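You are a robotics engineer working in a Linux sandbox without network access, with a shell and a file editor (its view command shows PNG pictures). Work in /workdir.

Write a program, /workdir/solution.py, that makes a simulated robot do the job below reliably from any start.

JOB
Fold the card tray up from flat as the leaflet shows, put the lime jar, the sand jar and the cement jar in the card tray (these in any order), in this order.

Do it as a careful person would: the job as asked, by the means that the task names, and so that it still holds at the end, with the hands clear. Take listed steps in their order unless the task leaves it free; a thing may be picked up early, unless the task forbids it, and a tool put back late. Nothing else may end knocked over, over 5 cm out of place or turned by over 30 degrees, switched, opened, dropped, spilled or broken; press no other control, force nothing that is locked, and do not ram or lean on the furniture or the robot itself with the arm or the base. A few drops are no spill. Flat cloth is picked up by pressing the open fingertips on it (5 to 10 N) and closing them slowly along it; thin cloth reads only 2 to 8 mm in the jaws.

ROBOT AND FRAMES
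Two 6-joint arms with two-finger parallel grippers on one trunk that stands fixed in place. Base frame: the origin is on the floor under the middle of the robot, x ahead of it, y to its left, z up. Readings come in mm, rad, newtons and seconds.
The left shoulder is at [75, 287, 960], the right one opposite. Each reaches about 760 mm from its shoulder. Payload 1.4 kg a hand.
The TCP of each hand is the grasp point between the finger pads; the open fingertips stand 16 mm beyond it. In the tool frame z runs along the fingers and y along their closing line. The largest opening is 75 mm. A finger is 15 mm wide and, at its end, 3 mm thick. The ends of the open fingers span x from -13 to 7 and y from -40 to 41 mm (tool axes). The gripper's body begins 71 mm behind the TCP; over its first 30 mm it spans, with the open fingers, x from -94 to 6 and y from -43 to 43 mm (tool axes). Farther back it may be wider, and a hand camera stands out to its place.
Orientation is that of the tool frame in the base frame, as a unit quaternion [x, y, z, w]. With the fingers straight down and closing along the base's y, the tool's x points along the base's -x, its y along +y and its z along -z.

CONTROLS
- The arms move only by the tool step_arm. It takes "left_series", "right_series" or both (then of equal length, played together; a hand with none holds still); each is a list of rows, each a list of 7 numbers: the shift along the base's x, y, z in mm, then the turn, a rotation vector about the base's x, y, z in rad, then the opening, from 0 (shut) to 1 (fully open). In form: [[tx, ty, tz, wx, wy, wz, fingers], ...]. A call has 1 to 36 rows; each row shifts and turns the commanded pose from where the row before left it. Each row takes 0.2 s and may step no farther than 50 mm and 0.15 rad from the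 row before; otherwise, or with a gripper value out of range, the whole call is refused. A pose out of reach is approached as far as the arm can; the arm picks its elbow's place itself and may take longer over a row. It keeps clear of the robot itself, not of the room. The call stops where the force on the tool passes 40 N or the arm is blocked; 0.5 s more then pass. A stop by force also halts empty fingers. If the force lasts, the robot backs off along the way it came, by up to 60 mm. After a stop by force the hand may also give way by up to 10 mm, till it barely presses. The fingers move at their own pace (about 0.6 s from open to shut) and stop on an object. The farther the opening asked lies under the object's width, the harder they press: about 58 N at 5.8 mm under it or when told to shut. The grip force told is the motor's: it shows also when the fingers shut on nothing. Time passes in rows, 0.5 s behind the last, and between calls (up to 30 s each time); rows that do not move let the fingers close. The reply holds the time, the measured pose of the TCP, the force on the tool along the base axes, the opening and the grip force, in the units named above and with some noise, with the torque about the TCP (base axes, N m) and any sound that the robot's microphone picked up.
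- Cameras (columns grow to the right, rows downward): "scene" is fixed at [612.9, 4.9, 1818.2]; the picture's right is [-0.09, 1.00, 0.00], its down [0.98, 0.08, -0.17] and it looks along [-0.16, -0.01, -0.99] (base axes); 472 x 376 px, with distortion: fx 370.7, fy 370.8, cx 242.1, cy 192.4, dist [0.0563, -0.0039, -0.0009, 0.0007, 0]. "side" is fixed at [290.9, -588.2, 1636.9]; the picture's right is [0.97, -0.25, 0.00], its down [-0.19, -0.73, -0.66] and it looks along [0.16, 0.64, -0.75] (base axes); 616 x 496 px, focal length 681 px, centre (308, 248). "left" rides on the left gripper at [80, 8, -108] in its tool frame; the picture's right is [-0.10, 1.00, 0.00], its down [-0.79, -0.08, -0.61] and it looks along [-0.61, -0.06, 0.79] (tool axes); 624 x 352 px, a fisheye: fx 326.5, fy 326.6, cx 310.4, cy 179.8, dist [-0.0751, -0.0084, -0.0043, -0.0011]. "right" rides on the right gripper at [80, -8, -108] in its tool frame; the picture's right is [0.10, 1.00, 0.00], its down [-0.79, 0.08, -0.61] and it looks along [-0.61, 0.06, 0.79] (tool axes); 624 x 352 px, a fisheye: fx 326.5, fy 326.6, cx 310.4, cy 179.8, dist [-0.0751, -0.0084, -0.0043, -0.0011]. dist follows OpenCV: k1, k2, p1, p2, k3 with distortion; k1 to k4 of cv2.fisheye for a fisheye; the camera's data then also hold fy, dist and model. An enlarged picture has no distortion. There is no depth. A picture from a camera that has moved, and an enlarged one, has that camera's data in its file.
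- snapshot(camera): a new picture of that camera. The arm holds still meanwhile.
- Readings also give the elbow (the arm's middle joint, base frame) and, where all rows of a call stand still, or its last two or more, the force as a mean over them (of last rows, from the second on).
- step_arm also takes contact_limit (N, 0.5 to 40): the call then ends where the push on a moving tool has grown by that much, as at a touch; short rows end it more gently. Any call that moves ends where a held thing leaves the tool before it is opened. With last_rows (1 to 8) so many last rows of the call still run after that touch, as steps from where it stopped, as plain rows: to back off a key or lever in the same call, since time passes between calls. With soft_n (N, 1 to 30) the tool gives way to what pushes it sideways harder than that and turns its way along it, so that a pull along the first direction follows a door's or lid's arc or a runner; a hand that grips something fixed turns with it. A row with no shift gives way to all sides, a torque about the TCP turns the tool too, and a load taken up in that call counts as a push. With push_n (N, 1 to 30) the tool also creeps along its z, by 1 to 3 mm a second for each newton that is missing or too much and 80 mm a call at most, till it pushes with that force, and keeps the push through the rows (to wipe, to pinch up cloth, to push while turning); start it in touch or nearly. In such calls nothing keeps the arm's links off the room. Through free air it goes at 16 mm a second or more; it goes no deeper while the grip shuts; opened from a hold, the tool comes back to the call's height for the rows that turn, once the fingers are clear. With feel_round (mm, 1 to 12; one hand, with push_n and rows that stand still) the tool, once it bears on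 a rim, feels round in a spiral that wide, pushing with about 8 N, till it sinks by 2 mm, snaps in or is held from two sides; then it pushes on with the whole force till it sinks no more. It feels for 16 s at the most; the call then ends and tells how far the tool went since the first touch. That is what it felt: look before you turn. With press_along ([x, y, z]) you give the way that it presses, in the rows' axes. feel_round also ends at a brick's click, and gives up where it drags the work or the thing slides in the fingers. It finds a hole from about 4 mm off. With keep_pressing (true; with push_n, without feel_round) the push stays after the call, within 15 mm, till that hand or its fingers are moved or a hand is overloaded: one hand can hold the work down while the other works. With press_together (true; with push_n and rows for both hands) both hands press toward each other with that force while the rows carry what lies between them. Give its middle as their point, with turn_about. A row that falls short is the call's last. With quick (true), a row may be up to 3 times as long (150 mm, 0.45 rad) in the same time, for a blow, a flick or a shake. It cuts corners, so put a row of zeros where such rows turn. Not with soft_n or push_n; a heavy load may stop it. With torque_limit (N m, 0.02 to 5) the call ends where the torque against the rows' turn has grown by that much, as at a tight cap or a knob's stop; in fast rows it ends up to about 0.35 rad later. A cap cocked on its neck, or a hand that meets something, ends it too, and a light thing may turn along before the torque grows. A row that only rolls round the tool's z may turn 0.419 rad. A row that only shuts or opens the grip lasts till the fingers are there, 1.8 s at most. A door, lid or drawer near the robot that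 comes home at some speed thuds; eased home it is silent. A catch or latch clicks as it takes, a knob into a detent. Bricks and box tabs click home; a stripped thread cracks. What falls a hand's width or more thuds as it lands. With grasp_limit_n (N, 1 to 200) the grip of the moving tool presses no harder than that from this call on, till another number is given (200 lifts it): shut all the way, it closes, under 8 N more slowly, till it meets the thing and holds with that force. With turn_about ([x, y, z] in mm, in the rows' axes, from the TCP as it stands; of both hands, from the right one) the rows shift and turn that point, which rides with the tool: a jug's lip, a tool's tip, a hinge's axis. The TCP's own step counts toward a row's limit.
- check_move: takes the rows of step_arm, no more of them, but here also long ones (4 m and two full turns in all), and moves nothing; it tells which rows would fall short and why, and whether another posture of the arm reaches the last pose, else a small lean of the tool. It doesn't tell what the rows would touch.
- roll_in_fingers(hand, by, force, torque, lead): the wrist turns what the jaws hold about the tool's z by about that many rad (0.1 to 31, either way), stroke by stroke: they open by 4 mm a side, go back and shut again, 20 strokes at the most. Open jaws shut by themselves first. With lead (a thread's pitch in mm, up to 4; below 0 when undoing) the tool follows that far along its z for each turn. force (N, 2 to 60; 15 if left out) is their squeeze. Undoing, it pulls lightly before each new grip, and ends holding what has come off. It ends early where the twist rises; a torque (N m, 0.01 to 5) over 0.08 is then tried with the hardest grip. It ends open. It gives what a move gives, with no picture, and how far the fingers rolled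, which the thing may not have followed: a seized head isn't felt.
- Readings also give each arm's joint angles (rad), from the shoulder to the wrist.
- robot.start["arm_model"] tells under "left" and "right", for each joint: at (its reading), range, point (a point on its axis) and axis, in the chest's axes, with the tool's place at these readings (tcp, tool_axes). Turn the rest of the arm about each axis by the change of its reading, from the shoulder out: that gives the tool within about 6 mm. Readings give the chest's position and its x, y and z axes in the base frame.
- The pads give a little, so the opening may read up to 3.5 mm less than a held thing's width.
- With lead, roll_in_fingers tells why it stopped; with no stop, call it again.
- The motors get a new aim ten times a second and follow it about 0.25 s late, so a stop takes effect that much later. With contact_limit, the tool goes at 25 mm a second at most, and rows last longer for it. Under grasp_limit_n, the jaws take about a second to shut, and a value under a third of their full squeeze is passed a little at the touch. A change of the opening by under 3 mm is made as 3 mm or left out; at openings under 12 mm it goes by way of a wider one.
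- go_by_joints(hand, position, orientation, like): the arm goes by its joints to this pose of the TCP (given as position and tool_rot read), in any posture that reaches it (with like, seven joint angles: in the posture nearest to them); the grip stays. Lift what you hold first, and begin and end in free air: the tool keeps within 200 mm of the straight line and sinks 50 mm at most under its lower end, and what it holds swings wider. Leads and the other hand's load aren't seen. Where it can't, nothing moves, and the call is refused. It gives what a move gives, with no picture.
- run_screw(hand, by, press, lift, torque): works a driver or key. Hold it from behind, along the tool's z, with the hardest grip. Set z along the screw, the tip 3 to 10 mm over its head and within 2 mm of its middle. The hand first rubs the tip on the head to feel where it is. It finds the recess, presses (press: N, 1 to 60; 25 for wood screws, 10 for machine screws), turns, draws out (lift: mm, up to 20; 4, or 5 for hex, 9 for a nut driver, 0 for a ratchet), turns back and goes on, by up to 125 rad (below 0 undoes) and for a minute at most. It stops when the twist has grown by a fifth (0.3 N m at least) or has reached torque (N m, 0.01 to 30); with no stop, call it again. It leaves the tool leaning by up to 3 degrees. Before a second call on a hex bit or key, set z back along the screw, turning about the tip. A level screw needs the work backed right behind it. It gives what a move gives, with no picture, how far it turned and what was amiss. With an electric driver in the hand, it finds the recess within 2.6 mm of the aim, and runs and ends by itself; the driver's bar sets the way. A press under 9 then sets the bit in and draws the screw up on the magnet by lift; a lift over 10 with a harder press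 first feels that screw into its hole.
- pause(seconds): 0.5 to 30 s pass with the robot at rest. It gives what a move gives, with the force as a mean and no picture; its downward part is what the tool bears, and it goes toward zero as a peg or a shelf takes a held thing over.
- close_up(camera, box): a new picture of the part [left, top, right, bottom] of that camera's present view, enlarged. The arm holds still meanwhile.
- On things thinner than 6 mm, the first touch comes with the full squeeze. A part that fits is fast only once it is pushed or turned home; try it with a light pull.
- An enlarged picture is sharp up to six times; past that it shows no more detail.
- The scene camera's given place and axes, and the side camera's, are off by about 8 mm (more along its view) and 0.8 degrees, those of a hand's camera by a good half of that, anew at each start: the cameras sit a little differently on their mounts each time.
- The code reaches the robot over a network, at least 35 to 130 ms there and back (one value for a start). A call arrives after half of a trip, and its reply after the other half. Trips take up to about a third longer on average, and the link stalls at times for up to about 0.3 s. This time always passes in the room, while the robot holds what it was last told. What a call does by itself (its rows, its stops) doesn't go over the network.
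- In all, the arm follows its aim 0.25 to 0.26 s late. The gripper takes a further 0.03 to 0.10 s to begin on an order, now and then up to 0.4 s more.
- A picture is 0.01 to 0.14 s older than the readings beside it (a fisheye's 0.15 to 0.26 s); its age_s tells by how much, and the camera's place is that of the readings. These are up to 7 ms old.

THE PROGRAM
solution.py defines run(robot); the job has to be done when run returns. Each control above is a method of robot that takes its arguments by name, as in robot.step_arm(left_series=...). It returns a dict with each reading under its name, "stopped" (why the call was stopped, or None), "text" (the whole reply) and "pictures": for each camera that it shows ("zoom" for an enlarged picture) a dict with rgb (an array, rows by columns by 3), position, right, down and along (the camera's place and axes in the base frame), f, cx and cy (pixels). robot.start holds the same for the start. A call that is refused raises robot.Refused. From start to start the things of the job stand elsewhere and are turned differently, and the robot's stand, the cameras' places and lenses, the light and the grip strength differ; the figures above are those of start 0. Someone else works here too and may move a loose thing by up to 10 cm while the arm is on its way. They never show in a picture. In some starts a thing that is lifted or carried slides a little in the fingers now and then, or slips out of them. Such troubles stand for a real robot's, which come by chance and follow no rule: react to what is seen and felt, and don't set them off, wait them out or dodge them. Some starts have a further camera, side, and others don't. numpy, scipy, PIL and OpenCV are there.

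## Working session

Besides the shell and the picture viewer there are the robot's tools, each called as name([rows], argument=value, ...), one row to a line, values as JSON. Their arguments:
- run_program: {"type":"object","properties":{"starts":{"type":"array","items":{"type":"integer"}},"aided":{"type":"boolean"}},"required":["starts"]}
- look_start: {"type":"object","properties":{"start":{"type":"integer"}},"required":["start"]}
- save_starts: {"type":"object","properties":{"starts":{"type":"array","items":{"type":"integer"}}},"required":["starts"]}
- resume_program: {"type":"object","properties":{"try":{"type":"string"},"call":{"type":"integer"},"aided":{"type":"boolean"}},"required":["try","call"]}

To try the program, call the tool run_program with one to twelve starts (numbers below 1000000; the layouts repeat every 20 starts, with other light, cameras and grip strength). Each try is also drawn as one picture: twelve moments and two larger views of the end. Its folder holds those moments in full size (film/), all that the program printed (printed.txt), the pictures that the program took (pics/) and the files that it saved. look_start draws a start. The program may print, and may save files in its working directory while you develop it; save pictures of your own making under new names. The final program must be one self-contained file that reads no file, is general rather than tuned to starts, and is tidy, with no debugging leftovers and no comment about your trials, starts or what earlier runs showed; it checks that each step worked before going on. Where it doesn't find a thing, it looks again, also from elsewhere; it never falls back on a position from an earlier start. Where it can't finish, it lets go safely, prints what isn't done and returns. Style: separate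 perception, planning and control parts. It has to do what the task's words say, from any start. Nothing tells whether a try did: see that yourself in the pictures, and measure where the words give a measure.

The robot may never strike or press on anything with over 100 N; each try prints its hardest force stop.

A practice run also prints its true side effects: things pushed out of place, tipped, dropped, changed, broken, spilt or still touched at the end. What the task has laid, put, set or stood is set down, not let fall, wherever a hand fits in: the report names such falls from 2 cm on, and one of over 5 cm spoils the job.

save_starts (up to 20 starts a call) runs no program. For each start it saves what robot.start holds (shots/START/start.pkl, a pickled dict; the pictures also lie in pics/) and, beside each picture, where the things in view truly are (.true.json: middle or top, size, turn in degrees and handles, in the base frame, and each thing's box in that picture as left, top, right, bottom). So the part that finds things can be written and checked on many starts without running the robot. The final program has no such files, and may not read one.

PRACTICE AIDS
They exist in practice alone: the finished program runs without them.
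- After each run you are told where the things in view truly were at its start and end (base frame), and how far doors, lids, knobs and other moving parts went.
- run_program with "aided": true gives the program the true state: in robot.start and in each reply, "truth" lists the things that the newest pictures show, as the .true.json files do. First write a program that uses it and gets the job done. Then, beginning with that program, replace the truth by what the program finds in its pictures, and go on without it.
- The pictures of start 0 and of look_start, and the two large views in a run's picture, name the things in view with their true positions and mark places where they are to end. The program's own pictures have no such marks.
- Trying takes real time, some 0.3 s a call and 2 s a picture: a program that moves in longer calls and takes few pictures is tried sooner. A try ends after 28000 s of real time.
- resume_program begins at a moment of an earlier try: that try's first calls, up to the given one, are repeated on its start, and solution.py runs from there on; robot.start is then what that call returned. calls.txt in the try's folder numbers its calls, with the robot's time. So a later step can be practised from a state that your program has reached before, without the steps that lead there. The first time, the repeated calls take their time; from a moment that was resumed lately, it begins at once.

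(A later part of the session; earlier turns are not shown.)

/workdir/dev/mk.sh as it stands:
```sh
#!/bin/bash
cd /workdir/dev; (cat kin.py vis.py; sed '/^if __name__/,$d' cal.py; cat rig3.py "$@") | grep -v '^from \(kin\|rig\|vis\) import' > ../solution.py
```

```bash
cd /workdir && cat src/e_ctl.py src/z_hooks.py src/mk.sh
```

```text
# ======================================================================================
# Control: the arms and the cameras
# ======================================================================================

NO_GRIP_LIMIT = 200


class Stopped(Trouble):
    """The robot ended a move early."""


class Link:
    """Calls to the robot, and the newest of its readings."""

    def __init__(self, robot):
        self.robot, self.readings, self.clicks = robot, dict(robot.start), 0

    def call(self, control, **arguments):
        try:
            reply = getattr(self.robot, control)(**arguments)
        except self.robot.Refused as refusal:
            raise Trouble(f'{control} was refused: {refusal}') from refusal
        self.readings.update(reply)
        heard = [line for line in reply['text'].splitlines() if line.startswith('heard')]
        self.clicks += sum(line.count('click') for line in heard)
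        return reply


class Arm:
    """Moves one hand through aims. The joints are soft, so a force is made by commanding the
    pose that lies as far beyond the aim as the joints give under that force."""

    def __init__(self, link, sv):
        self.link, self.sv, self.name = link, sv, HAND_AT[sv]
        self.model, self.other = ArmModel(link.robot.start, self.name), None
        self.command, self.opening = self.model.chain(self.joints)[0], self.width
        self.drop_aim()

    @property
    def joints(self):
        return np.array(self.link.readings[self.name + '_joint angles'])[self.model.JOINTS]

    @property
    def width(self):
        return self.link.readings[self.name + '_width']

    @property
    def grip_force(self):
        return self.link.readings[self.name + '_finger_force']

    @property
    def tool(self):
        return self.model.true_tool(self.joints - self.model.FLEX * self.torques)

    @property
    def holds_jar(self):
        return abs(self.width - 2 * JAR_RADIUS) < 7 and self.grip_force > 8

    def drop_aim(self):
        """The next move starts from where the hand is, whatever it was aiming at."""
        self.q, self.heading, self.torques = self.joints, np.zeros(6), np.zeros(6)
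        self.aim = Aim(self.tool((-1, 0, 16)), self.tool.rot, self.width)
        if self.opening == 0 and self.width < 8:
            self.aim = self.aim.but(width=0.0)

    def can_reach(self, frame, aims):
        return posture_for(self.model, aims, frame, self.q) is not None

    def move(self, frame, aims, step=35.0, turn_step=0.13, hold=0, **options):
        model, plan = self.model, []
        aim, q, heading = self.aim, self.q, self.heading
        for goal in aims:
            for aim in aim.way_to(goal.placed(frame), step, turn_step):
                last_q, (q, _) = q, model.solve(aim.tool, q)
                heading = np.clip(heading + (q - last_q) / np.radians(0.2), -1, 1)
                tool, points, axes = model.chain(q)
                torques = np.cross(axes, tool(aim.offset) - points) @ aim.force / 1000 + axes @ aim.moment
                give = torques / model.STIFFNESS + model.FLEX * torques + model.STICKING * heading
                plan.append((model.chain(q + give)[0], aim.width if aim.grip is None else aim.grip))
        self.aim, self.q, self.heading, self.torques = aim, q, heading, torques
        self.play(plan + plan[-1:] * hold, **options)

    def play(self, plan, holding=False, **options):
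        """Sends (command, opening) pairs. Card that glides out of the jaws ends a call like a
        dropped thing; unless it is meant to be holding on, the move goes on from there."""
        while plan:
            rows, reached = [], []
            for number, (command, opening) in enumerate(plan):
                shift = command.pos - self.command.pos
                twist = rotation_vector(command.rot @ self.command.rot.T)
                parts = int(np.ceil(max(1e-9, norm(shift) / 49, norm(twist) / 0.149)))
                if len(rows) + parts > 36:
                    break
                row = [*shift / parts, *twist / parts, np.clip(opening / FULLY_OPEN, 0, 1)]
                rows += [[float(value) for value in row]] * parts
                reached += [number + 1] * parts
                self.command, self.opening = command, opening
            reply = self.link.call('step_arm', **{self.name + '_series': rows}, **options)
            glided = re.search(r'row (\d+).*left the tool', reply['stopped'] or '')
            short = 'out of reach' in reply['text']
            for arm in (self, self.other) if reply['stopped'] else (self,) * short:
                arm.command = arm.model.chain(arm.joints)[0]
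            if glided and not holding:
                reached = reached[:int(glided[1])]
                self.other.press_again()
            elif reply['stopped'] or short:
                self.drop_aim()
                raise Stopped(reply['stopped'] or f'the {self.name} arm fell short')
            plan = plan[reached[-1]:]

    def push(self, frame, aims, **options):
        """A move that may as well end early, where the card resists too much."""
        try:
            self.move(frame, aims, **options)
        except Stopped:
            self.other.press_again()

    def press_again(self):
        """A stop of either hand takes both commands back to where the hands are."""
        aim, self.aim = self.aim, self.aim.but(force=NOTHING)
        if aim.force.any():
            self.move(BASE, [aim])

    def hover(self, frame, aims, **options):
        """Moves through free air and comes to rest; the next move makes up for the sag there."""
        try:
            self.move(frame, aims, **options)
        except Stopped:
            if options.get('holding'):
                raise
            self.other.press_again()
            self.move(frame, aims[-1:], **{**options, 'step': 10})
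        for _ in range(5):
            before = self.joints
            self.link.call('pause', seconds=0.5)
            if np.abs(self.joints - before).max() < 0.004:
                break
        self.command = self.model.chain(self.joints + self.model.STICKING * self.heading)[0]

    def set_jaws(self, width, rows=3, **options):
        self.aim = self.aim.for_finger(0).but(width=width, grip=None)
        self.play([(self.command, width)] * rows, **options)

    def rise(self):
        """Straight up till it is clear of the tray, then up and a little toward its shoulder."""
        height = self.aim.tip[2] - TABLE
        if height < 120:
            clear = self.aim.shifted(max(0, 85 - height) * Z)
            home = (self.model.points[0] - clear.tip) * (1, 1, 0)
            pull = np.clip(norm(home) - 380, 0, 40) * home / norm(home)
            self.hover(BASE, [clear, clear.shifted(pull + (TABLE + 125 - clear.tip[2]) * Z)], step=20)

    def withdraw(self):
        """Opens and rises from wherever it is, whatever it was pressing with."""
        opening = np.clip(self.width + 20, 40, FULLY_OPEN)
        for _ in range(3):
            self.drop_aim()
            try:
                self.move(BASE, [self.aim.but(width=opening)], hold=3, grasp_limit_n=NO_GRIP_LIMIT)
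                return self.rise()
            except Trouble:
                continue

    def park(self):
        if norm(self.aim.tip - park_aim(self.sv).tip) > 1:
            self.rise()
            self.hover(BASE, [park_aim(self.sv)], step=45)


class Cameras:
    def __init__(self, link):
        self.link, self.correction = link, Frame()
        self.scene = View(link.robot.start['pictures']['scene'])

    def in_hand(self, arm):
        picture = self.link.call('snapshot', camera=arm.name)['pictures'][arm.name]
        return View(picture, arm.tool @ arm.model.true_mount())

    def overhead(self, x=None, y=None, span=None):
        """The scene camera's whole view, or a close-up of span mm round (x, y)."""
        if span is None:
            picture = self.link.call('snapshot', camera='scene')['pictures']['scene']
        else:
            ring = [(x + span * cosd(a), y + span * sind(a), TABLE + 30) for a in range(0, 360, 30)]
            pixels = np.clip(self.scene.pixels(ring), 0, self.scene.grey.shape[::-1])
            box = [int(edge) for edge in (*pixels.min(0), *pixels.max(0))]
            picture = self.link.call('close_up', camera='scene', box=box)['pictures']['zoom']
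        return View(picture, self.correction @ camera_frame(picture))




# ---------------- development hooks
import pickle, glob, traceback, sys, time
DEV=dict(out=None,T={},seen=set(),gauge=None,job=None,n=0,looks=[],ck={},cheat=CHEAT)
SHORT={('wall',-1):('F','front wall'),('wall',1):('B','back wall')}
for _sv,_s in((-1,'right'),(1,'left')):
    for _su,_t in((-1,'front'),(1,'back')): SHORT['ear',_su,_sv]=(_s[0]+_t[0]+'e',f'{_s} {_t} ear')
    for _k,_t in(('outer','outer wall'),('top','wall top'),('inner','inner wall')): SHORT[_k,_sv]=(_s[0]+_k[0],f'{_s} {_t}')
def say(*a): __builtins__['print'](*a,file=DEV['out'],flush=True) if isinstance(__builtins__,dict) else __builtins__.print(*a,file=DEV['out'],flush=True)
def print(*a): say('##',DEV['n'],*[str(x)[:170] for x in a])
def true_folds(): return {k:DEV['T']['card tray '+n]['now'] for k,(s,n) in SHORT.items() if 'card tray '+n in DEV['T']}
def true_tray():
    t=DEV['T'].get('card tray')
    if not t: return None
    f=Frame.on_table(*t['centre'][:2],t['yaw']+90)
    if DEV['gauge']: f=DEV['gauge']@f
    return Tray(f.pos[0],f.pos[1],np.degrees(np.arctan2(f.rot[1,0],f.rot[0,0])),true_folds())
def fstr(f,mark=False): return ' '.join(f"{SHORT[k][0]}={f[k]:.0f}{'?' if mark and 'card tray '+SHORT[k][1] not in DEV['seen'] else ''}" for k in SHORT if abs(f.get(k,0))>=2.5)
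I=lambda x: str(np.round(x).astype(int).tolist()).replace(' ','')
_call=Link.call
def call(self,control,**k):
    r=_call(self,control,**k); DEV['n']+=1
    for t in r.get('truth',[]): DEV['T'][t['name']]=t
    DEV['seen']={t['name'] for t in r.get('truth',[])}
    for l in r['text'].split('\n'):
        if l.startswith('heard') or 'out of reach' in l: say('  !',DEV['n'],l[:200])
    if r['stopped']: say('  ! STOP',DEV['n'],r['stopped'][:110])
    if r.get('pictures'): DEV['pic']=list(r['pictures'].values())[-1]
    return r
Link.call=call
_play=Arm.play
def play(self,rows,**k):
    try: _play(self,rows,**k)
    finally:
        f=sys._getframe(1)
        while f.f_code.co_name in('move','hover','set_jaws','stroke','park','press_again','play','rise','push'): f=f.f_back
        j=DEV['job']; fr=j.tray.frame if j.tray else BASE; inv=fr.inverse(); a=self.aim.placed(inv); m=inv(self.tool(self.aim.offset)); t=true_tray()
        if f.f_code.co_name not in('calibrate','look','withdraw','find_blank','survey','fill','start_afresh'):
            say(' .',DEV['n'],f.f_code.co_name,self.name[0],I(m),'d'+I(m-a.tip),'F'+I(-inv.rot@self.link.readings[self.name+'_ft_force']),f'w{self.width:.1f}/{self.grip_force:.0f}',
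                *(['| tray',I([*inv(t.frame.pos)[:2],t.yaw-j.tray.yaw,DEV['T']['card tray']['tilt']]),fstr(t.folds,True)] if t and j.tray else []))
Arm.play=play
_find=find_tray
def find_tray(view,gs,span,creases):
    t=true_tray(); f0=view.frame; r=_find(view,gs,span,creases); tray=gs[0]
    DEV['looks'].append(dict(n=DEV['n'],pic=DEV['pic'],frame=(f0.pos,f0.rot),prior=vars(tray),span=span,creases=creases,true=vars(t) if t else None,seen=DEV['seen'],got=vars(r) if r else None))
    say('L',DEV['n'],'None' if r is None else f"{I([r.x,r.y,r.yaw])} {fstr(r.folds)}",*([] if not t else ['| err',np.round([r.x-t.x,r.y-t.y,r.yaw-t.yaw],1) if r else I([t.x,t.y,t.yaw]),fstr(t.folds,True)]))
    if DEV['cheat'] and t:
        r=r if r and np.hypot(r.x-t.x,r.y-t.y)<6 else t
        return r.folded({k:v for k,v in t.folds.items() if 'card tray '+SHORT[k][1] in DEV['seen']})
    return r
_fit=fit_arm
def fit_arm(model,tray,s,tips=None):
    r=_fit(model,tray,s,tips)
    if tips is not None:
        pickle.dump(dict(model={k:(v.pos,v.rot) if isinstance(v,Frame) else v for k,v in vars(model).items()},tray=vars(tray),true=DEV['T'].get('card tray'),tips=tips,lens=[getattr(s[0].view,k) for k in('model','dist','focal','centre')],
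            s=[(vars(x.edges),x.q,x.heading) for x in s]),open('cal_%s.pkl'%('l' if model.points[0,1]>0 else 'r'),'wb'))
    if tips is not None: say('cal',len(s),np.round(r,1),'tips',len(tips[0]),'zero',np.round(model.errors[0],1),'mount',np.round(model.errors[1],1),'sh',np.round(model.errors[3],1))
    return r
_jar=find_jar
def find_jar(view,name,near,span):
    r=_jar(view,name,near,span); t=DEV['T'].get(name+' jar')
    if span<300 or r is None: say('J',DEV['n'],name,r if r is None else I(r),'' if not t or r is None or not DEV['gauge'] else np.round(r-DEV['gauge'](t['centre'])+33*Z,1))
    return r
key=lambda r: np.r_[r['t'],r['left_position'],r['right_position']]
def mark(name):
    f=getattr(Job,name)
    def g(self,*a):
        say('=',DEV['n'],name,*a); DEV['ck'][DEV['n']]=(key(self.link.readings),pack(self,(DEV['i'],name,a))); return f(self,*a)
    setattr(Job,name,g)
mark('close_end')
def run(robot):
    DEV['out']=open('out.txt','w'); np.set_printoptions(linewidth=200,suppress=True); first=0
    if robot.start['t']>0:
        best=min(((np.abs(k-key(robot.start)).max(),b) for f in glob.glob('/workdir/runs/*/ck.pkl') for k,b in pickle.load(open(f,'rb')).values()),key=lambda x:x[0])
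        say('resumed',best[0]); job,first,dev=unpack(best[1],robot); DEV.update(dev)
        for a in job.arms.values(): a.__dict__.setdefault('opening',a.aim.width)
        job.__dict__.setdefault('doubts',[]); job.__dict__.setdefault('held_wall',('wall',-1))
        job.bench.jars={k:np.r_[v[:2],744] for k,v in job.bench.jars.items()}
    else: job=Job(robot)
    DEV['job']=job
    for t in robot.start.get('truth',[]): DEV['T'][t['name']]=t
    try:
        if 'EXP' in globals(): EXP(job); first=99
        if isinstance(first,tuple):
            DEV['i'],name,a=first; first=DEV['i']+1
            try: getattr(job,name)(*a)
            except Trouble as e: print(e); job.let_go(); first=DEV['i'] if TRIES['tries']>1 else 99; job.start_afresh()
        for i,step in enumerate(job.steps()):
            if i<first: continue
            DEV['i']=i
            say('==',DEV['n'],step[0],'t',job.link.readings['t'])
            if i>=4: DEV['ck'][DEV['n']]=(key(job.link.readings),pack(job,i))
            if i>=STOP_AT: break
            ok=job.attempt(*step,**TRIES)
            if i in(0,1) and 'card tray' in DEV['T']:
                DEV['gauge']=None; DEV['gauge']=job.tray.frame@true_tray().frame.inverse(); say('gauge',np.round(job.tray.frame.pos-DEV['T']['card tray']['centre'],1))
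            if i==3 and ok: say('spots',*[I(job.bench.spot(*a)) for a in((400,job.tray.y,305),(350,130,332),(390,60,200))],{k:I(v) for k,v in job.bench.jars.items()})
            if not ok: say('FAILED',step[0]); break
        else: say('DONE',DEV['n'],job.link.readings['t'])
    except Exception: say('CRASH',traceback.format_exc()[-900:])
    pickle.dump(DEV['looks'],open('looks.pkl','wb')); pickle.dump(DEV['ck'],open('ck.pkl','wb'))
def pack(job,i):
    import io
    class P(pickle.Pickler):
        def persistent_id(s,o): return 'robot' if o is job.link.robot else ('cls',o.__name__) if isinstance(o,type) and globals().get(o.__name__) is o and o.__module__==Job.__module__ else None
    b=io.BytesIO(); P(b).dump((job,i,{k:DEV[k] for k in('T','gauge','n')})); return b.getvalue()
def unpack(b,robot):
    import io
    class Q(pickle.Unpickler):
        def persistent_load(s,p): return robot if p=='robot' else globals()[p[1]]
    return Q(io.BytesIO(b)).load()
#!/bin/bash
# mk.sh final | mk.sh CHEAT STOP_AT TRIES
cd /workdir/src
if [ "$1" = final ]; then cat [a-f]_*.py > ../solution.py
else (cat [a-f]_*.py; echo "CHEAT=${1:-0}; STOP_AT=${2:-99}; TRIES=dict(tries=${3:-4})"; cat z_hooks.py) > ../solution.py; fi
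python3 -m py_compile ../solution.py; python3 -m pyflakes ../solution.py 2>/dev/null | head
```

```bash
cd /workdir && cat src/f_job.py
```

```text
# ======================================================================================
# Control: the job
# ======================================================================================

WALL_ANGLES, EAR_ANGLES, FLAP_ANGLES = range(0, 100, 5), range(-20, 100, 8), range(0, 95, 8)


class Job:
    def __init__(self, robot):
        self.link = Link(robot)
        self.arms = {sv: Arm(self.link, sv) for sv in HAND_AT}
        self.left, self.right = self.arms[1], self.arms[-1]
        self.left.other, self.right.other = self.right, self.left
        self.cameras = Cameras(self.link)
        self.tray = self.bench = None
        self.holder = self.held_frame = self.held_wall = None
        self.doubts = []

    def steps(self):
        return [('find the blank', self.find_blank),
                ('calibrate the left arm', self.calibrate, self.left),
                ('calibrate the right arm', self.calibrate, self.right),
                ('survey the table', self.survey),
                ('fold up the back wall', self.fold_wall, 1),
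                ('fold up the front wall', self.fold_wall, -1),
                ('make up the right end', self.make_end, -1),
                ('make up the left end', self.make_end, 1),
                ('put the jars in the tray', self.fill)]

    def attempt(self, title, step, *arguments, tries=4):
        for number in range(tries):
            try:
                if number:
                    self.start_afresh()
                step(*arguments)
                return True
            except Trouble as trouble:
                print(f'{title}: {trouble}')
                self.let_go()
        return False

    def let_go(self):
        """Frees both hands, the one that holds the tray last."""
        for arm in sorted(self.arms.values(), key=lambda arm: arm is self.holder):
            arm.withdraw()
        if self.holder and not self.tray.closed:
            self.tray = self.tray.folded({self.held_wall: 75.0})
        self.holder = None

    def start_afresh(self):
        self.park()
        if self.tray:
            self.look_from_overhead()

    def park(self):
        for arm in self.arms.values():
            arm.park()

    # ---- looking

    def views_of_table(self, arm, *close_up):
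        """The scene camera's view and, for as long as more are asked for, this hand's views."""
        yield self.cameras.overhead(*close_up)
        for aim in searching_aims(arm.sv):
            arm.rise()
            arm.hover(BASE, [aim])
            view = self.cameras.in_hand(arm)
            arm.park()
            yield view

    def find_blank(self):
        """Finds the blank, and from its known outline how the scene camera truly sits."""
        self.park()
        for view in self.views_of_table(self.left):
            tray = search_place(view, Tray(380, 150), span=240, swing=30)
            view = self.cameras.overhead(tray.x, tray.y, 290)
            given, tray = view.frame, search_place(view, tray, span=32, swing=6)
            tray, edges = fit_edges(view, tray, (20, 20, 5), (8, 8, 12, 0.8, 0.8, 0.8))
            if len(edges.points) >= max(100, 0.6 * edges.looked_for):
                self.tray, self.cameras.correction = tray, view.frame @ given.inverse()
                return
        raise Trouble('the blank is not seen')

    def guesses(self):
        """The tray in each of the states that the last piece of work may have left it in."""
        return [self.tray.folded(folds) for folds in self.doubts] or [self.tray]

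    def look_from_overhead(self):
        for view in self.views_of_table(self.left, self.tray.x, self.tray.y, 350):
            seen = find_tray(view, self.guesses(), 160, {})
            if seen is not None:
                self.tray = seen
                return
        raise Trouble('the tray is not seen')

    def glance(self, arm, creases):
        """Finds the tray with this hand's camera; tells how far it is from where it was."""
        last, seen = self.tray, find_tray(self.cameras.in_hand(arm), self.guesses(), 112, creases)
        if seen is None:
            raise Trouble(f'the {arm.name} camera does not see the tray')
        self.tray = seen
        return seen.distance_to(last)

    def look(self, arm, aim, creases):
        """Looks from this aim, and follows the tray if it has been moved."""
        for _ in range(3):
            arm.hover(self.tray.frame, [aim])
            if self.glance(arm, creases) < 20:
                return
        raise Trouble('the tray does not lie still')

    def calibrate(self, arm):
        """Finds the arm's errors from its camera's views of the flat blank."""
        tray, model, views, sightings = self.tray, arm.model, [], []
        for aim in calibration_aims(model, arm.sv, tray, arm.q):
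            try:
                arm.hover(tray.frame, [aim])
            except Trouble:
                continue
            view = self.cameras.in_hand(arm)
            views.append(view)
            view.frame = tray.frame @ search_place(view, tray, 64, 6).frame.inverse() @ view.frame
            _, edges = fit_edges(view, tray, (0, 0, 0), (20, 20, 20, 4, 4, 4), reaches=(20, 12, 6, 3, 3))
            if len(edges.points) >= max(50, 0.7 * edges.looked_for):
                sightings.append(Sighting(view, edges.only(slice(0, None, 3)), arm.joints, arm.heading))
                if len(sightings) in (2, 5):
                    fit_arm(model, tray, sightings)
        arm.park()
        self.look_from_overhead()
        if len(sightings) < 6 or self.tray.distance_to(tray) > 5:
            model.errors = model.USUAL_ERRORS.copy()
            raise Trouble('too few views of the blank lying still')
        fingertips = find_fingertips(views, model)
        misfits = fit_arm(model, tray, sightings, fingertips)
        if misfits.max() > 2.5:
            del sightings[misfits.argmax()]
            if fit_arm(model, tray, sightings, fingertips).max() > 3.5:
                raise Trouble('the views of the blank do not agree')
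        if arm is self.left:
            self.centre_on(model, [seen.q for seen in sightings])
        arm.drop_aim()

    def centre_on(self, model, postures):
        """On average an arm knows its hand's place better than the scene camera knows its own."""
        shift = np.mean([model.chain(q)[0].pos - model.true_tool(q).pos for q in postures], 0) * (1, 1, 0)
        model.errors[3, :3] += shift
        self.cameras.correction = Frame(shift) @ self.cameras.correction
        self.tray = replace(self.tray, x=self.tray.x + shift[0], y=self.tray.y + shift[1])

    def find_jars(self):
        jars = {}
        for view in self.views_of_table(self.right):
            for name in LID_TINTS.keys() - jars.keys():
                foot = find_jar(view, name, (430, -30), 370)
                if foot is not None:
                    jars[name] = foot
            if len(jars) == len(LID_TINTS):
                break
        return jars

    def survey(self):
        self.park()
        self.look_from_overhead()
        jars = self.find_jars()
        if len(jars) < len(LID_TINTS):
            raise Trouble('not all the jars are seen')
        clutter = find_clutter(self.cameras.overhead(), self.tray, jars.values())
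        self.bench = Bench(self.tray.x - WALL_HEIGHT, clutter, jars)

    # ---- holding and moving the tray

    def take_wall(self, arm, su, grip):
        """Comes down over a raised long wall and shuts on it."""
        frame, sag = self.tray.frame, su * 24 * cosd(self.tray.fold('wall', su)) * U
        closing = [grip.but(width=62 * share, force=NOTHING, moment=NOTHING).shifted(sag * share)
                   for share in (1, 0.85, 0.7, 0.55, 0.4, 0.25, 0.25, 0)]
        above = closing[0].shifted((75 - grip.tip[2]) * Z)
        arm.hover(frame, [above.shifted(35 * Z), above], grasp_limit_n=NO_GRIP_LIMIT)
        arm.move(frame, [closing[0].shifted(18 * Z)])
        arm.move(frame, closing, step=6, hold=3)
        self.holder, self.held_frame, self.held_wall = arm, frame, ('wall', su)
        if not 1.2 < arm.width < 6:
            raise Trouble('the wall is not between the fingers')
        self.tray = self.tray.folded({self.held_wall: 90.0})

    def carry(self, x, y):
        """The holding hand slides the tray to (x, y) and squares it."""
        grip = self.holder.aim.placed(self.held_frame.inverse()).but(force=NOTHING, moment=NOTHING)
        self.holder.move(self.held_frame, [grip.shifted(Z)])
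        self.tray = replace(self.tray, x=x, y=y, yaw=0.0)
        self.held_frame = self.tray.frame
        self.holder.move(self.held_frame, [grip.shifted(Z), grip], step=12, turn_step=0.04)

    def release(self):
        arm, self.holder = self.holder, None
        arm.move(BASE, [arm.aim.but(force=NOTHING, moment=NOTHING)])
        arm.set_jaws(50)
        arm.move(BASE, [arm.aim.shifted(100 * Z)])

    def slide_nearer(self):
        """Drags the blank under both fingertips, to bring its back wall well within reach."""
        def aim(height, press=0.0):
            return Aim(np.array([-20, 0, CARD + height]), across(1, 0, 8), 60.0, -press * Z)

        arm = self.left
        x, y = self.bench.spot(min(395, self.tray.x), max(self.tray.y, 165), jar_gap=305, overhang=12)
        way = np.array([x - self.tray.x, y - self.tray.y, 0])
        if norm(way) < 10:
            return False
        arm.hover(self.tray.frame, [aim(60), aim(22), aim(14)])
        arm.move(self.tray.frame, [aim(4), aim(0, 8)], step=5)
        self.tray = replace(self.tray, x=x, y=y)
        drag = aim(0).but(force=5.5 * way / norm(way) - 8 * Z)
        arm.move(self.tray.frame, [drag, aim(0), aim(12)], step=6)
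        return True

    # ---- the long walls

    def fold_wall(self, su):
        arm, wall, height = self.left, ('wall', su), 24
        self.raise_wall(su)
        self.take_wall(arm, su, wall_grip(su, height))
        self.carry(*self.bench.spot(400, max(self.tray.y, 165), jar_gap=305))
        for top in range(64 if su > 0 else 44, 30, -2):
            if arm.can_reach(self.held_frame, overfold_aims(su, height, top)):
                break
        arm.push(self.held_frame, overfold_aims(su, height, top), turn_step=0.05, hold=12)
        arm.move(self.held_frame, [wall_grip(su, height, top - 25, 3, 0.4), wall_grip(su, height, 0, 1)],
                 turn_step=0.08)
        self.release()
        self.tray = self.tray.folded({wall: 80.0, ('ear', su, 1): -5.0, ('ear', su, -1): -5.0})
        self.look(arm, look_aim(1), {wall: WALL_ANGLES})
        if self.tray.fold(*wall) < (78 if su > 0 else 62):
            raise Trouble('the wall springs back too far')

    def raise_wall(self, su):
        """Works a long wall up, a little more with each go, till it can be taken from above."""
        arm, wall, dip = self.left, ('wall', su), 3.3 - 0.7 * su
        for _ in range(14):
            self.look(arm, Pry(su).overview(), {wall: WALL_ANGLES} if wall in self.tray.folds else {})
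            frame, pry = self.tray.frame, Pry(su, self.tray.fold(*wall), dip)
            if pry.angle > 48:
                return
            if su > 0 and not arm.can_reach(Frame(12 * U) @ frame, pry.extremes()) and self.slide_nearer():
                continue
            arm.hover(frame, [pry.hover(45), pry.hover(14)], step=20, grasp_limit_n=NO_GRIP_LIMIT)
            self.tray = self.tray.folded({wall: pry.angle})
            try:
                arm.move(frame, pry.land(), step=5)
                if pry.angle > 28:
                    self.gather_wall(frame, pry)
                else:
                    dip = np.clip(dip + self.pry_wall(frame, pry), 0, 7)
            except Trouble as trouble:
                print(f'raising a wall: {trouble}')
                arm.withdraw()
        raise Trouble('the wall does not come up')

    def pry_wall(self, frame, pry):
        """Gives the change of dip to try next: the outer fingertip may have stuck on the table
        short of the wall's edge, or have passed over it."""
        def pinned_at():
            return abs(frame.inverse()(arm.tool(arm.aim.offset))[0])

        arm = self.left
        arm.move(frame, pry.clamp(), hold=2, grasp_limit_n=16)
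        change = -1.2 if pinned_at() > pry.CREASE + 5 else 1.2
        if arm.grip_force > 5:
            arm.move(frame, pry.lift(), turn_step=0.04, hold=10, grasp_limit_n=15)
            change *= arm.grip_force < 3
            arm.move(frame, pry.let_go()[:1], hold=1, grasp_limit_n=NO_GRIP_LIMIT)
            self.tray = self.tray.folded({('wall', pry.su): pry.angle + 13})
        arm.move(frame, pry.let_go()[1:], grasp_limit_n=NO_GRIP_LIMIT)
        arm.move(frame, [pry.aim(pinned_at(), height=9)])
        return change

    def gather_wall(self, frame, pry):
        arm, su = self.left, pry.su
        arm.move(frame, pry.gather(), grasp_limit_n=30)
        arm.set_jaws(0, grasp_limit_n=30)
        if not 1.2 < arm.width < 8:
            raise Trouble('the wall slipped from the fingers')
        arm.move(frame, [wall_grip(su, 2, -4, 6), wall_grip(su, 2, 26, 4, 0.6)], turn_step=0.06, hold=5,
                 grasp_limit_n=30)
        loose = wall_grip(su, 2, -8, 3)
        arm.move(frame, [loose], turn_step=0.08)
        loose = loose.but(width=56.0, force=NOTHING).shifted(su * 14 * U + 4 * Z)
        arm.move(frame, [loose], step=5, hold=1, grasp_limit_n=NO_GRIP_LIMIT)
        arm.move(frame, [loose.shifted(70 * Z)])
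        self.tray = self.tray.folded({('wall', su): 60.0})

    # ---- the ends

    def hold_front_wall(self, sv):
        arm = self.arms[-sv]
        if self.holder is not arm:
            self.look(arm, look_aim(-sv), {})
            self.take_wall(arm, -1, hold_aim(sv))

    def make_end(self, sv):
        if sv in self.tray.closed:
            return
        worker = self.arms[sv]
        x, y = self.bench.spot(350, 130, 332) if sv < 0 else self.bench.spot(390, 60, 200)
        if norm((self.tray.x - x, self.tray.y - y)) > 20:
            self.hold_front_wall(-1)
            self.carry(x, y)
        if self.holder is worker:
            self.release()
            worker.park()
        self.hold_front_wall(sv)
        slack = 0 if self.tray.closed else -6
        self.holder.move(self.held_frame, [hold_aim(sv, slack)])
        self.tray = self.tray.folded({('wall', -1): 90.0 + slack})
        self.look(worker, look_aim(sv), {('ear', su, sv): EAR_ANGLES for su in (1, -1)})
        if self.tray.fold('outer', sv) < 25 and self.tray.fold('inner', sv) < 35:
            for su in (1, -1):
                self.fold_ear(su, sv)
            self.raise_flap(sv, slack)
        self.close_end(sv)

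    def close_end(self, sv):
        worker = self.arms[sv]
        self.holder.move(self.held_frame, [hold_aim(sv).but(moment=0.1 * V * (not self.tray.closed))])
        if not self.tray.closed:
            self.stroke(worker, *upright_aims(sv), step=6, hold=3)
        self.tray = self.tray.folded({('wall', 1): 87.0, ('wall', -1): 90.0})
        self.roll_flap(sv)
        worker.park()

    def stroke(self, arm, above, work, retreat, **options):
        arm.hover(self.tray.frame, above)
        arm.move(self.tray.frame, work, **options)
        arm.move(self.tray.frame, retreat, step=18)

    def fold_ear(self, su, sv):
        worker, ear = self.arms[sv], ('ear', su, sv)
        for _ in range(3):
            if self.tray.fold(*ear) > 62:
                return
            self.stroke(worker, *ear_aims(su, sv, self.tray.fold('wall', su)), step=8, hold=8)
            self.tray = self.tray.folded({ear: 78.0})
            self.look(worker, look_aim(sv), {ear: EAR_ANGLES})
        if self.tray.fold(*ear) <= 62:
            raise Trouble('an ear does not stay in')

    def raise_flap(self, sv, slack):
        """The holding hand lifts the tray, so that the other one gets a finger under the flap."""
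        worker, frame, loose = self.arms[sv], self.tray.frame, hold_aim(sv, slack, press=0)
        above, under = scoop_aims(sv)
        self.doubts = [flap_folds(sv, state) for state in (FLAT, RAISED)]
        self.holder.move(self.held_frame, [loose, loose.shifted(34 * Z)], step=6)
        worker.hover(frame, above)
        worker.move(frame, under, step=4, hold=1)
        self.holder.move(self.held_frame, [loose, hold_aim(sv, slack)], step=6)
        arc, retreat = raise_aims(sv)
        worker.move(frame, arc[:3], step=3)
        worker.move(frame, arc[3:], step=5, hold=5)
        worker.move(frame, retreat, step=15)
        self.tray = self.tray.folded(ear_folds(sv, 83))
        self.look(worker, look_aim(sv).shifted(25 * Z), {('outer', sv): FLAP_ANGLES})
        if self.tray.fold('outer', sv) < 25:
            raise Trouble('the end flap did not come up')

    def roll_flap(self, sv):
        """Rolls the inner wall down, pinches the end flat and presses its top till the tabs click."""
        worker, frame, clicks = self.arms[sv], self.tray.frame, self.link.clicks
        above, roll = roll_aims(sv, self.tray)
        self.doubts = [flap_folds(sv, state) for state in (RAISED, CURLED, SUNK, HOME)]
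        worker.hover(frame, above)
        worker.move(frame, roll, step=6)
        for gap in (8.7, 9.1, 8.7, 9.5, 8.3, 9.1):
            worker.push(frame, seat_aims(sv, gap), step=4, holding=True)
            worker.set_jaws(16)
            if self.link.clicks >= clicks + 2:
                break
            worker.move(frame, [along(sv, 0, END_WALL, 20, 0, 16.0)], hold=2)
        if self.link.clicks == clicks:
            raise Trouble('the tabs did not click')
        self.tray, self.doubts = self.tray.with_end_closed(sv), []
        worker.move(frame, [along(sv, 0, END_WALL, z, 0, 36.0) for z in (15, 15, 90)])

    # ---- the jars

    def fill(self):
        if self.holder:
            self.release()
        for _ in range(len(LID_TINTS) + 1):
            self.park()
            self.look_from_overhead()
            jars = self.find_jars()
            local = {name: self.tray.frame.inverse()(foot) for name, foot in jars.items()}
            outside = [name for name in jars if (np.abs(local[name][:2]) > (50, 85)).any()]
            if not outside:
                break
            name = min(outside, key=lambda name: norm(local[name]))
            self.left.hover(self.tray.frame, [WATCH_AIM])
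            self.move_jar(name, jars, free_slot(local.values()))
        if outside or len(jars) < len(LID_TINTS):
            raise Trouble('not all the jars are seen standing in the tray')

    def move_jar(self, name, jars, slot):
        arm = self.right
        grasp, tilt = self.take_jar(name, jars, slot)
        put = jar_aim(slot, 90, tilt).holding
        try:
            arm.move(BASE, [grasp.shifted(CARRYING * Z)], step=15, holding=True)
            for _ in range(3):
                arm.hover(self.tray.frame, [put.shifted(CARRYING * Z)], step=25, holding=True)
                if self.glance(self.left, {}) < 8:
                    break
            self.set_jar_down(self.tray.frame, put)
        except Trouble:
            if arm.holds_jar:
                arm.move(BASE, [arm.aim.holding.shifted((grasp.tip[2] + CARRYING - arm.aim.tip[2]) * Z)])
                self.set_jar_down(BASE, grasp)
            raise

    def take_jar(self, name, jars, slot):
        """Closes in on the jar by the hand's camera and shuts on it; gives the grasp and its tilt."""
        arm, foot, nearing = self.right, jars[name], [75, 36]
        others = [at for other, at in jars.items() if other != name]
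        for _ in range(5):
            if len(nearing) == 2:
                roll, tilt = jar_grasp(arm.model, arm.q, foot, others, self.tray, slot)
            arm.hover(BASE, [jar_aim(foot, roll, tilt, nearing.pop(0))], grasp_limit_n=NO_GRIP_LIMIT)
            last, foot = foot, find_jar(self.cameras.in_hand(arm), name, foot, 140)
            if foot is None:
                raise Trouble(f'the hand does not see the {name} jar')
            if norm(foot - last) > (20 if nearing else 6):
                arm.move(BASE, [jar_aim(last, roll, tilt, 75)])
                nearing = [75, 36]
            elif not nearing:
                break
        else:
            raise Trouble(f'the {name} jar does not stand still')
        grasp = jar_aim(foot, roll, tilt)
        arm.move(BASE, [jar_aim(foot, roll, tilt, 36), grasp], step=10)
        arm.move(BASE, [grasp.but(width=width) for width in (58, 50, 40)] + [grasp.holding], hold=2)
        if not arm.holds_jar:
            raise Trouble(f'the {name} jar is not between the fingers')
        return grasp.holding, tilt

    def set_jar_down(self, frame, aim):
        arm = self.right
        arm.hover(frame, [aim.shifted(CARRYING * Z)], step=25, holding=True)
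        arm.move(frame, [aim.shifted(18 * Z)], step=15, holding=True)
        arm.move(frame, [aim.shifted(-3 * Z)], step=4, hold=1, holding=True)
        arm.set_jaws(64)
        arm.move(frame, [aim.but(width=64.0, grip=None).shifted(70 * Z)], step=20)


def run(robot):
    job = Job(robot)
    steps = job.steps()
    for number, step in enumerate(steps):
        if not job.attempt(*step):
            print('Not done:', '; '.join(title for title, *_ in steps[number:]))
            return
    print('The tray is folded and holds the three jars.')
```

```bash
cd /workdir && bash src/mk.sh 0 99 4 && tail -3 solution.py && cat dev/o.sh dev/x.sh dev/rf.sh
```

```text
    class Q(pickle.Unpickler):
        def persistent_load(s,p): return robot if p=='robot' else globals()[p[1]]
    return Q(io.BytesIO(b)).load()
#!/bin/bash
# o.sh RUN : events, stops, and looks that were off
for d in /workdir/runs/$1*; do echo "-- $(basename $d)"; python3 - $d <<'P'
import sys,re
o=[]
for l in open(sys.argv[1]+'/out.txt'):
    l=l.rstrip()
    if l.startswith('=='): w=l.split(); o.append(f'[{w[1]} {w[-4]} {w[-3]}]')
    elif l.startswith('L') :
        m=re.match(r'L (\d+) (\S+) ?(.*?) ?\| err \[(.*?)\] ?(.*)',l)
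        if not m: 
            if 'None' in l: o.append('\n'+l[:150]+'\n')
            continue
        if m[2]=='None': o.append('\n'+l[:150]+'\n'); continue
        e=[float(x) for x in m[4].split()]; g=dict(x.split('=') for x in m[3].split()); t=dict(x.split('=') for x in m[5].split())
        bad=[f"{k}={g.get(k,0)}/{t.get(k,0)}" for k in {*g,*t} if not t.get(k,'0').endswith('?') and abs(int(g.get(k,0))-int(t.get(k,0)))>(4 if k in'FB' else 14)]
        if max(map(abs,e[:2]))>5.5 or abs(e[2])>1.5 or bad: o.append(f'L{m[1]} {e} {" ".join(bad)};')
    elif l.startswith('  ! STOP'): o.append('STOP'+l.split()[2]+(' glide' if 'left the' in l else ' blocked' if 'block' in l else ' force' if 'force' in l else l[12:80])+';')
    elif l.startswith('  !'): o.append(l[3:60]+';')
    elif l.startswith('J'):
        m=re.search(r'\] \[(.*)\]',l)
        if 'None' in l or m and max(abs(float(x)) for x in m[1].split())>5: o.append(l+';')
    elif l.startswith('##'): o.append('\n'+l[:110]+'\n')
    elif l.startswith(('spots','DONE','FAILED')): o.append(l.split('{')[0])
    elif not l.startswith((' .','cal','gauge','=','resumed')): o.append('\n'+l)
print(' '.join(o).replace('\n \n','\n'))
P
done
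#!/bin/bash
grep -v "^resumed" /workdir/runs/$1*/out.txt | sed 's/ [lr][fb]e=[-0-9?]*//g; s/| tray//' | cut -c1-${2:-130}
#!/bin/bash
# rf.sh RUN N: first N roll_flap lines of each close_end
for d in /workdir/runs/$1*; do echo "-- $(basename $d)"; python3 - $d ${2:-6} ${3:-9} <<'P'
import sys,re
n=0;c=0
for l in open(sys.argv[1]+'/out.txt'):
    if l.startswith('= '): n=0;c+=1; print(l.strip()) if c<=int(sys.argv[3]) else 0
    if c>int(sys.argv[3]): break
    if 'heard' in l: print('   ',l.strip())
    if ' roll_flap ' in l:
        n+=1; w=l.split(); s=w[3]
        if 1<n<=int(sys.argv[2]): print('  ',w[1],*w[4:8],w[10],*[x for x in w[11:] if x[:2] in(s+'o',s+'t',s+'i','F=','B=')])
P
done
```

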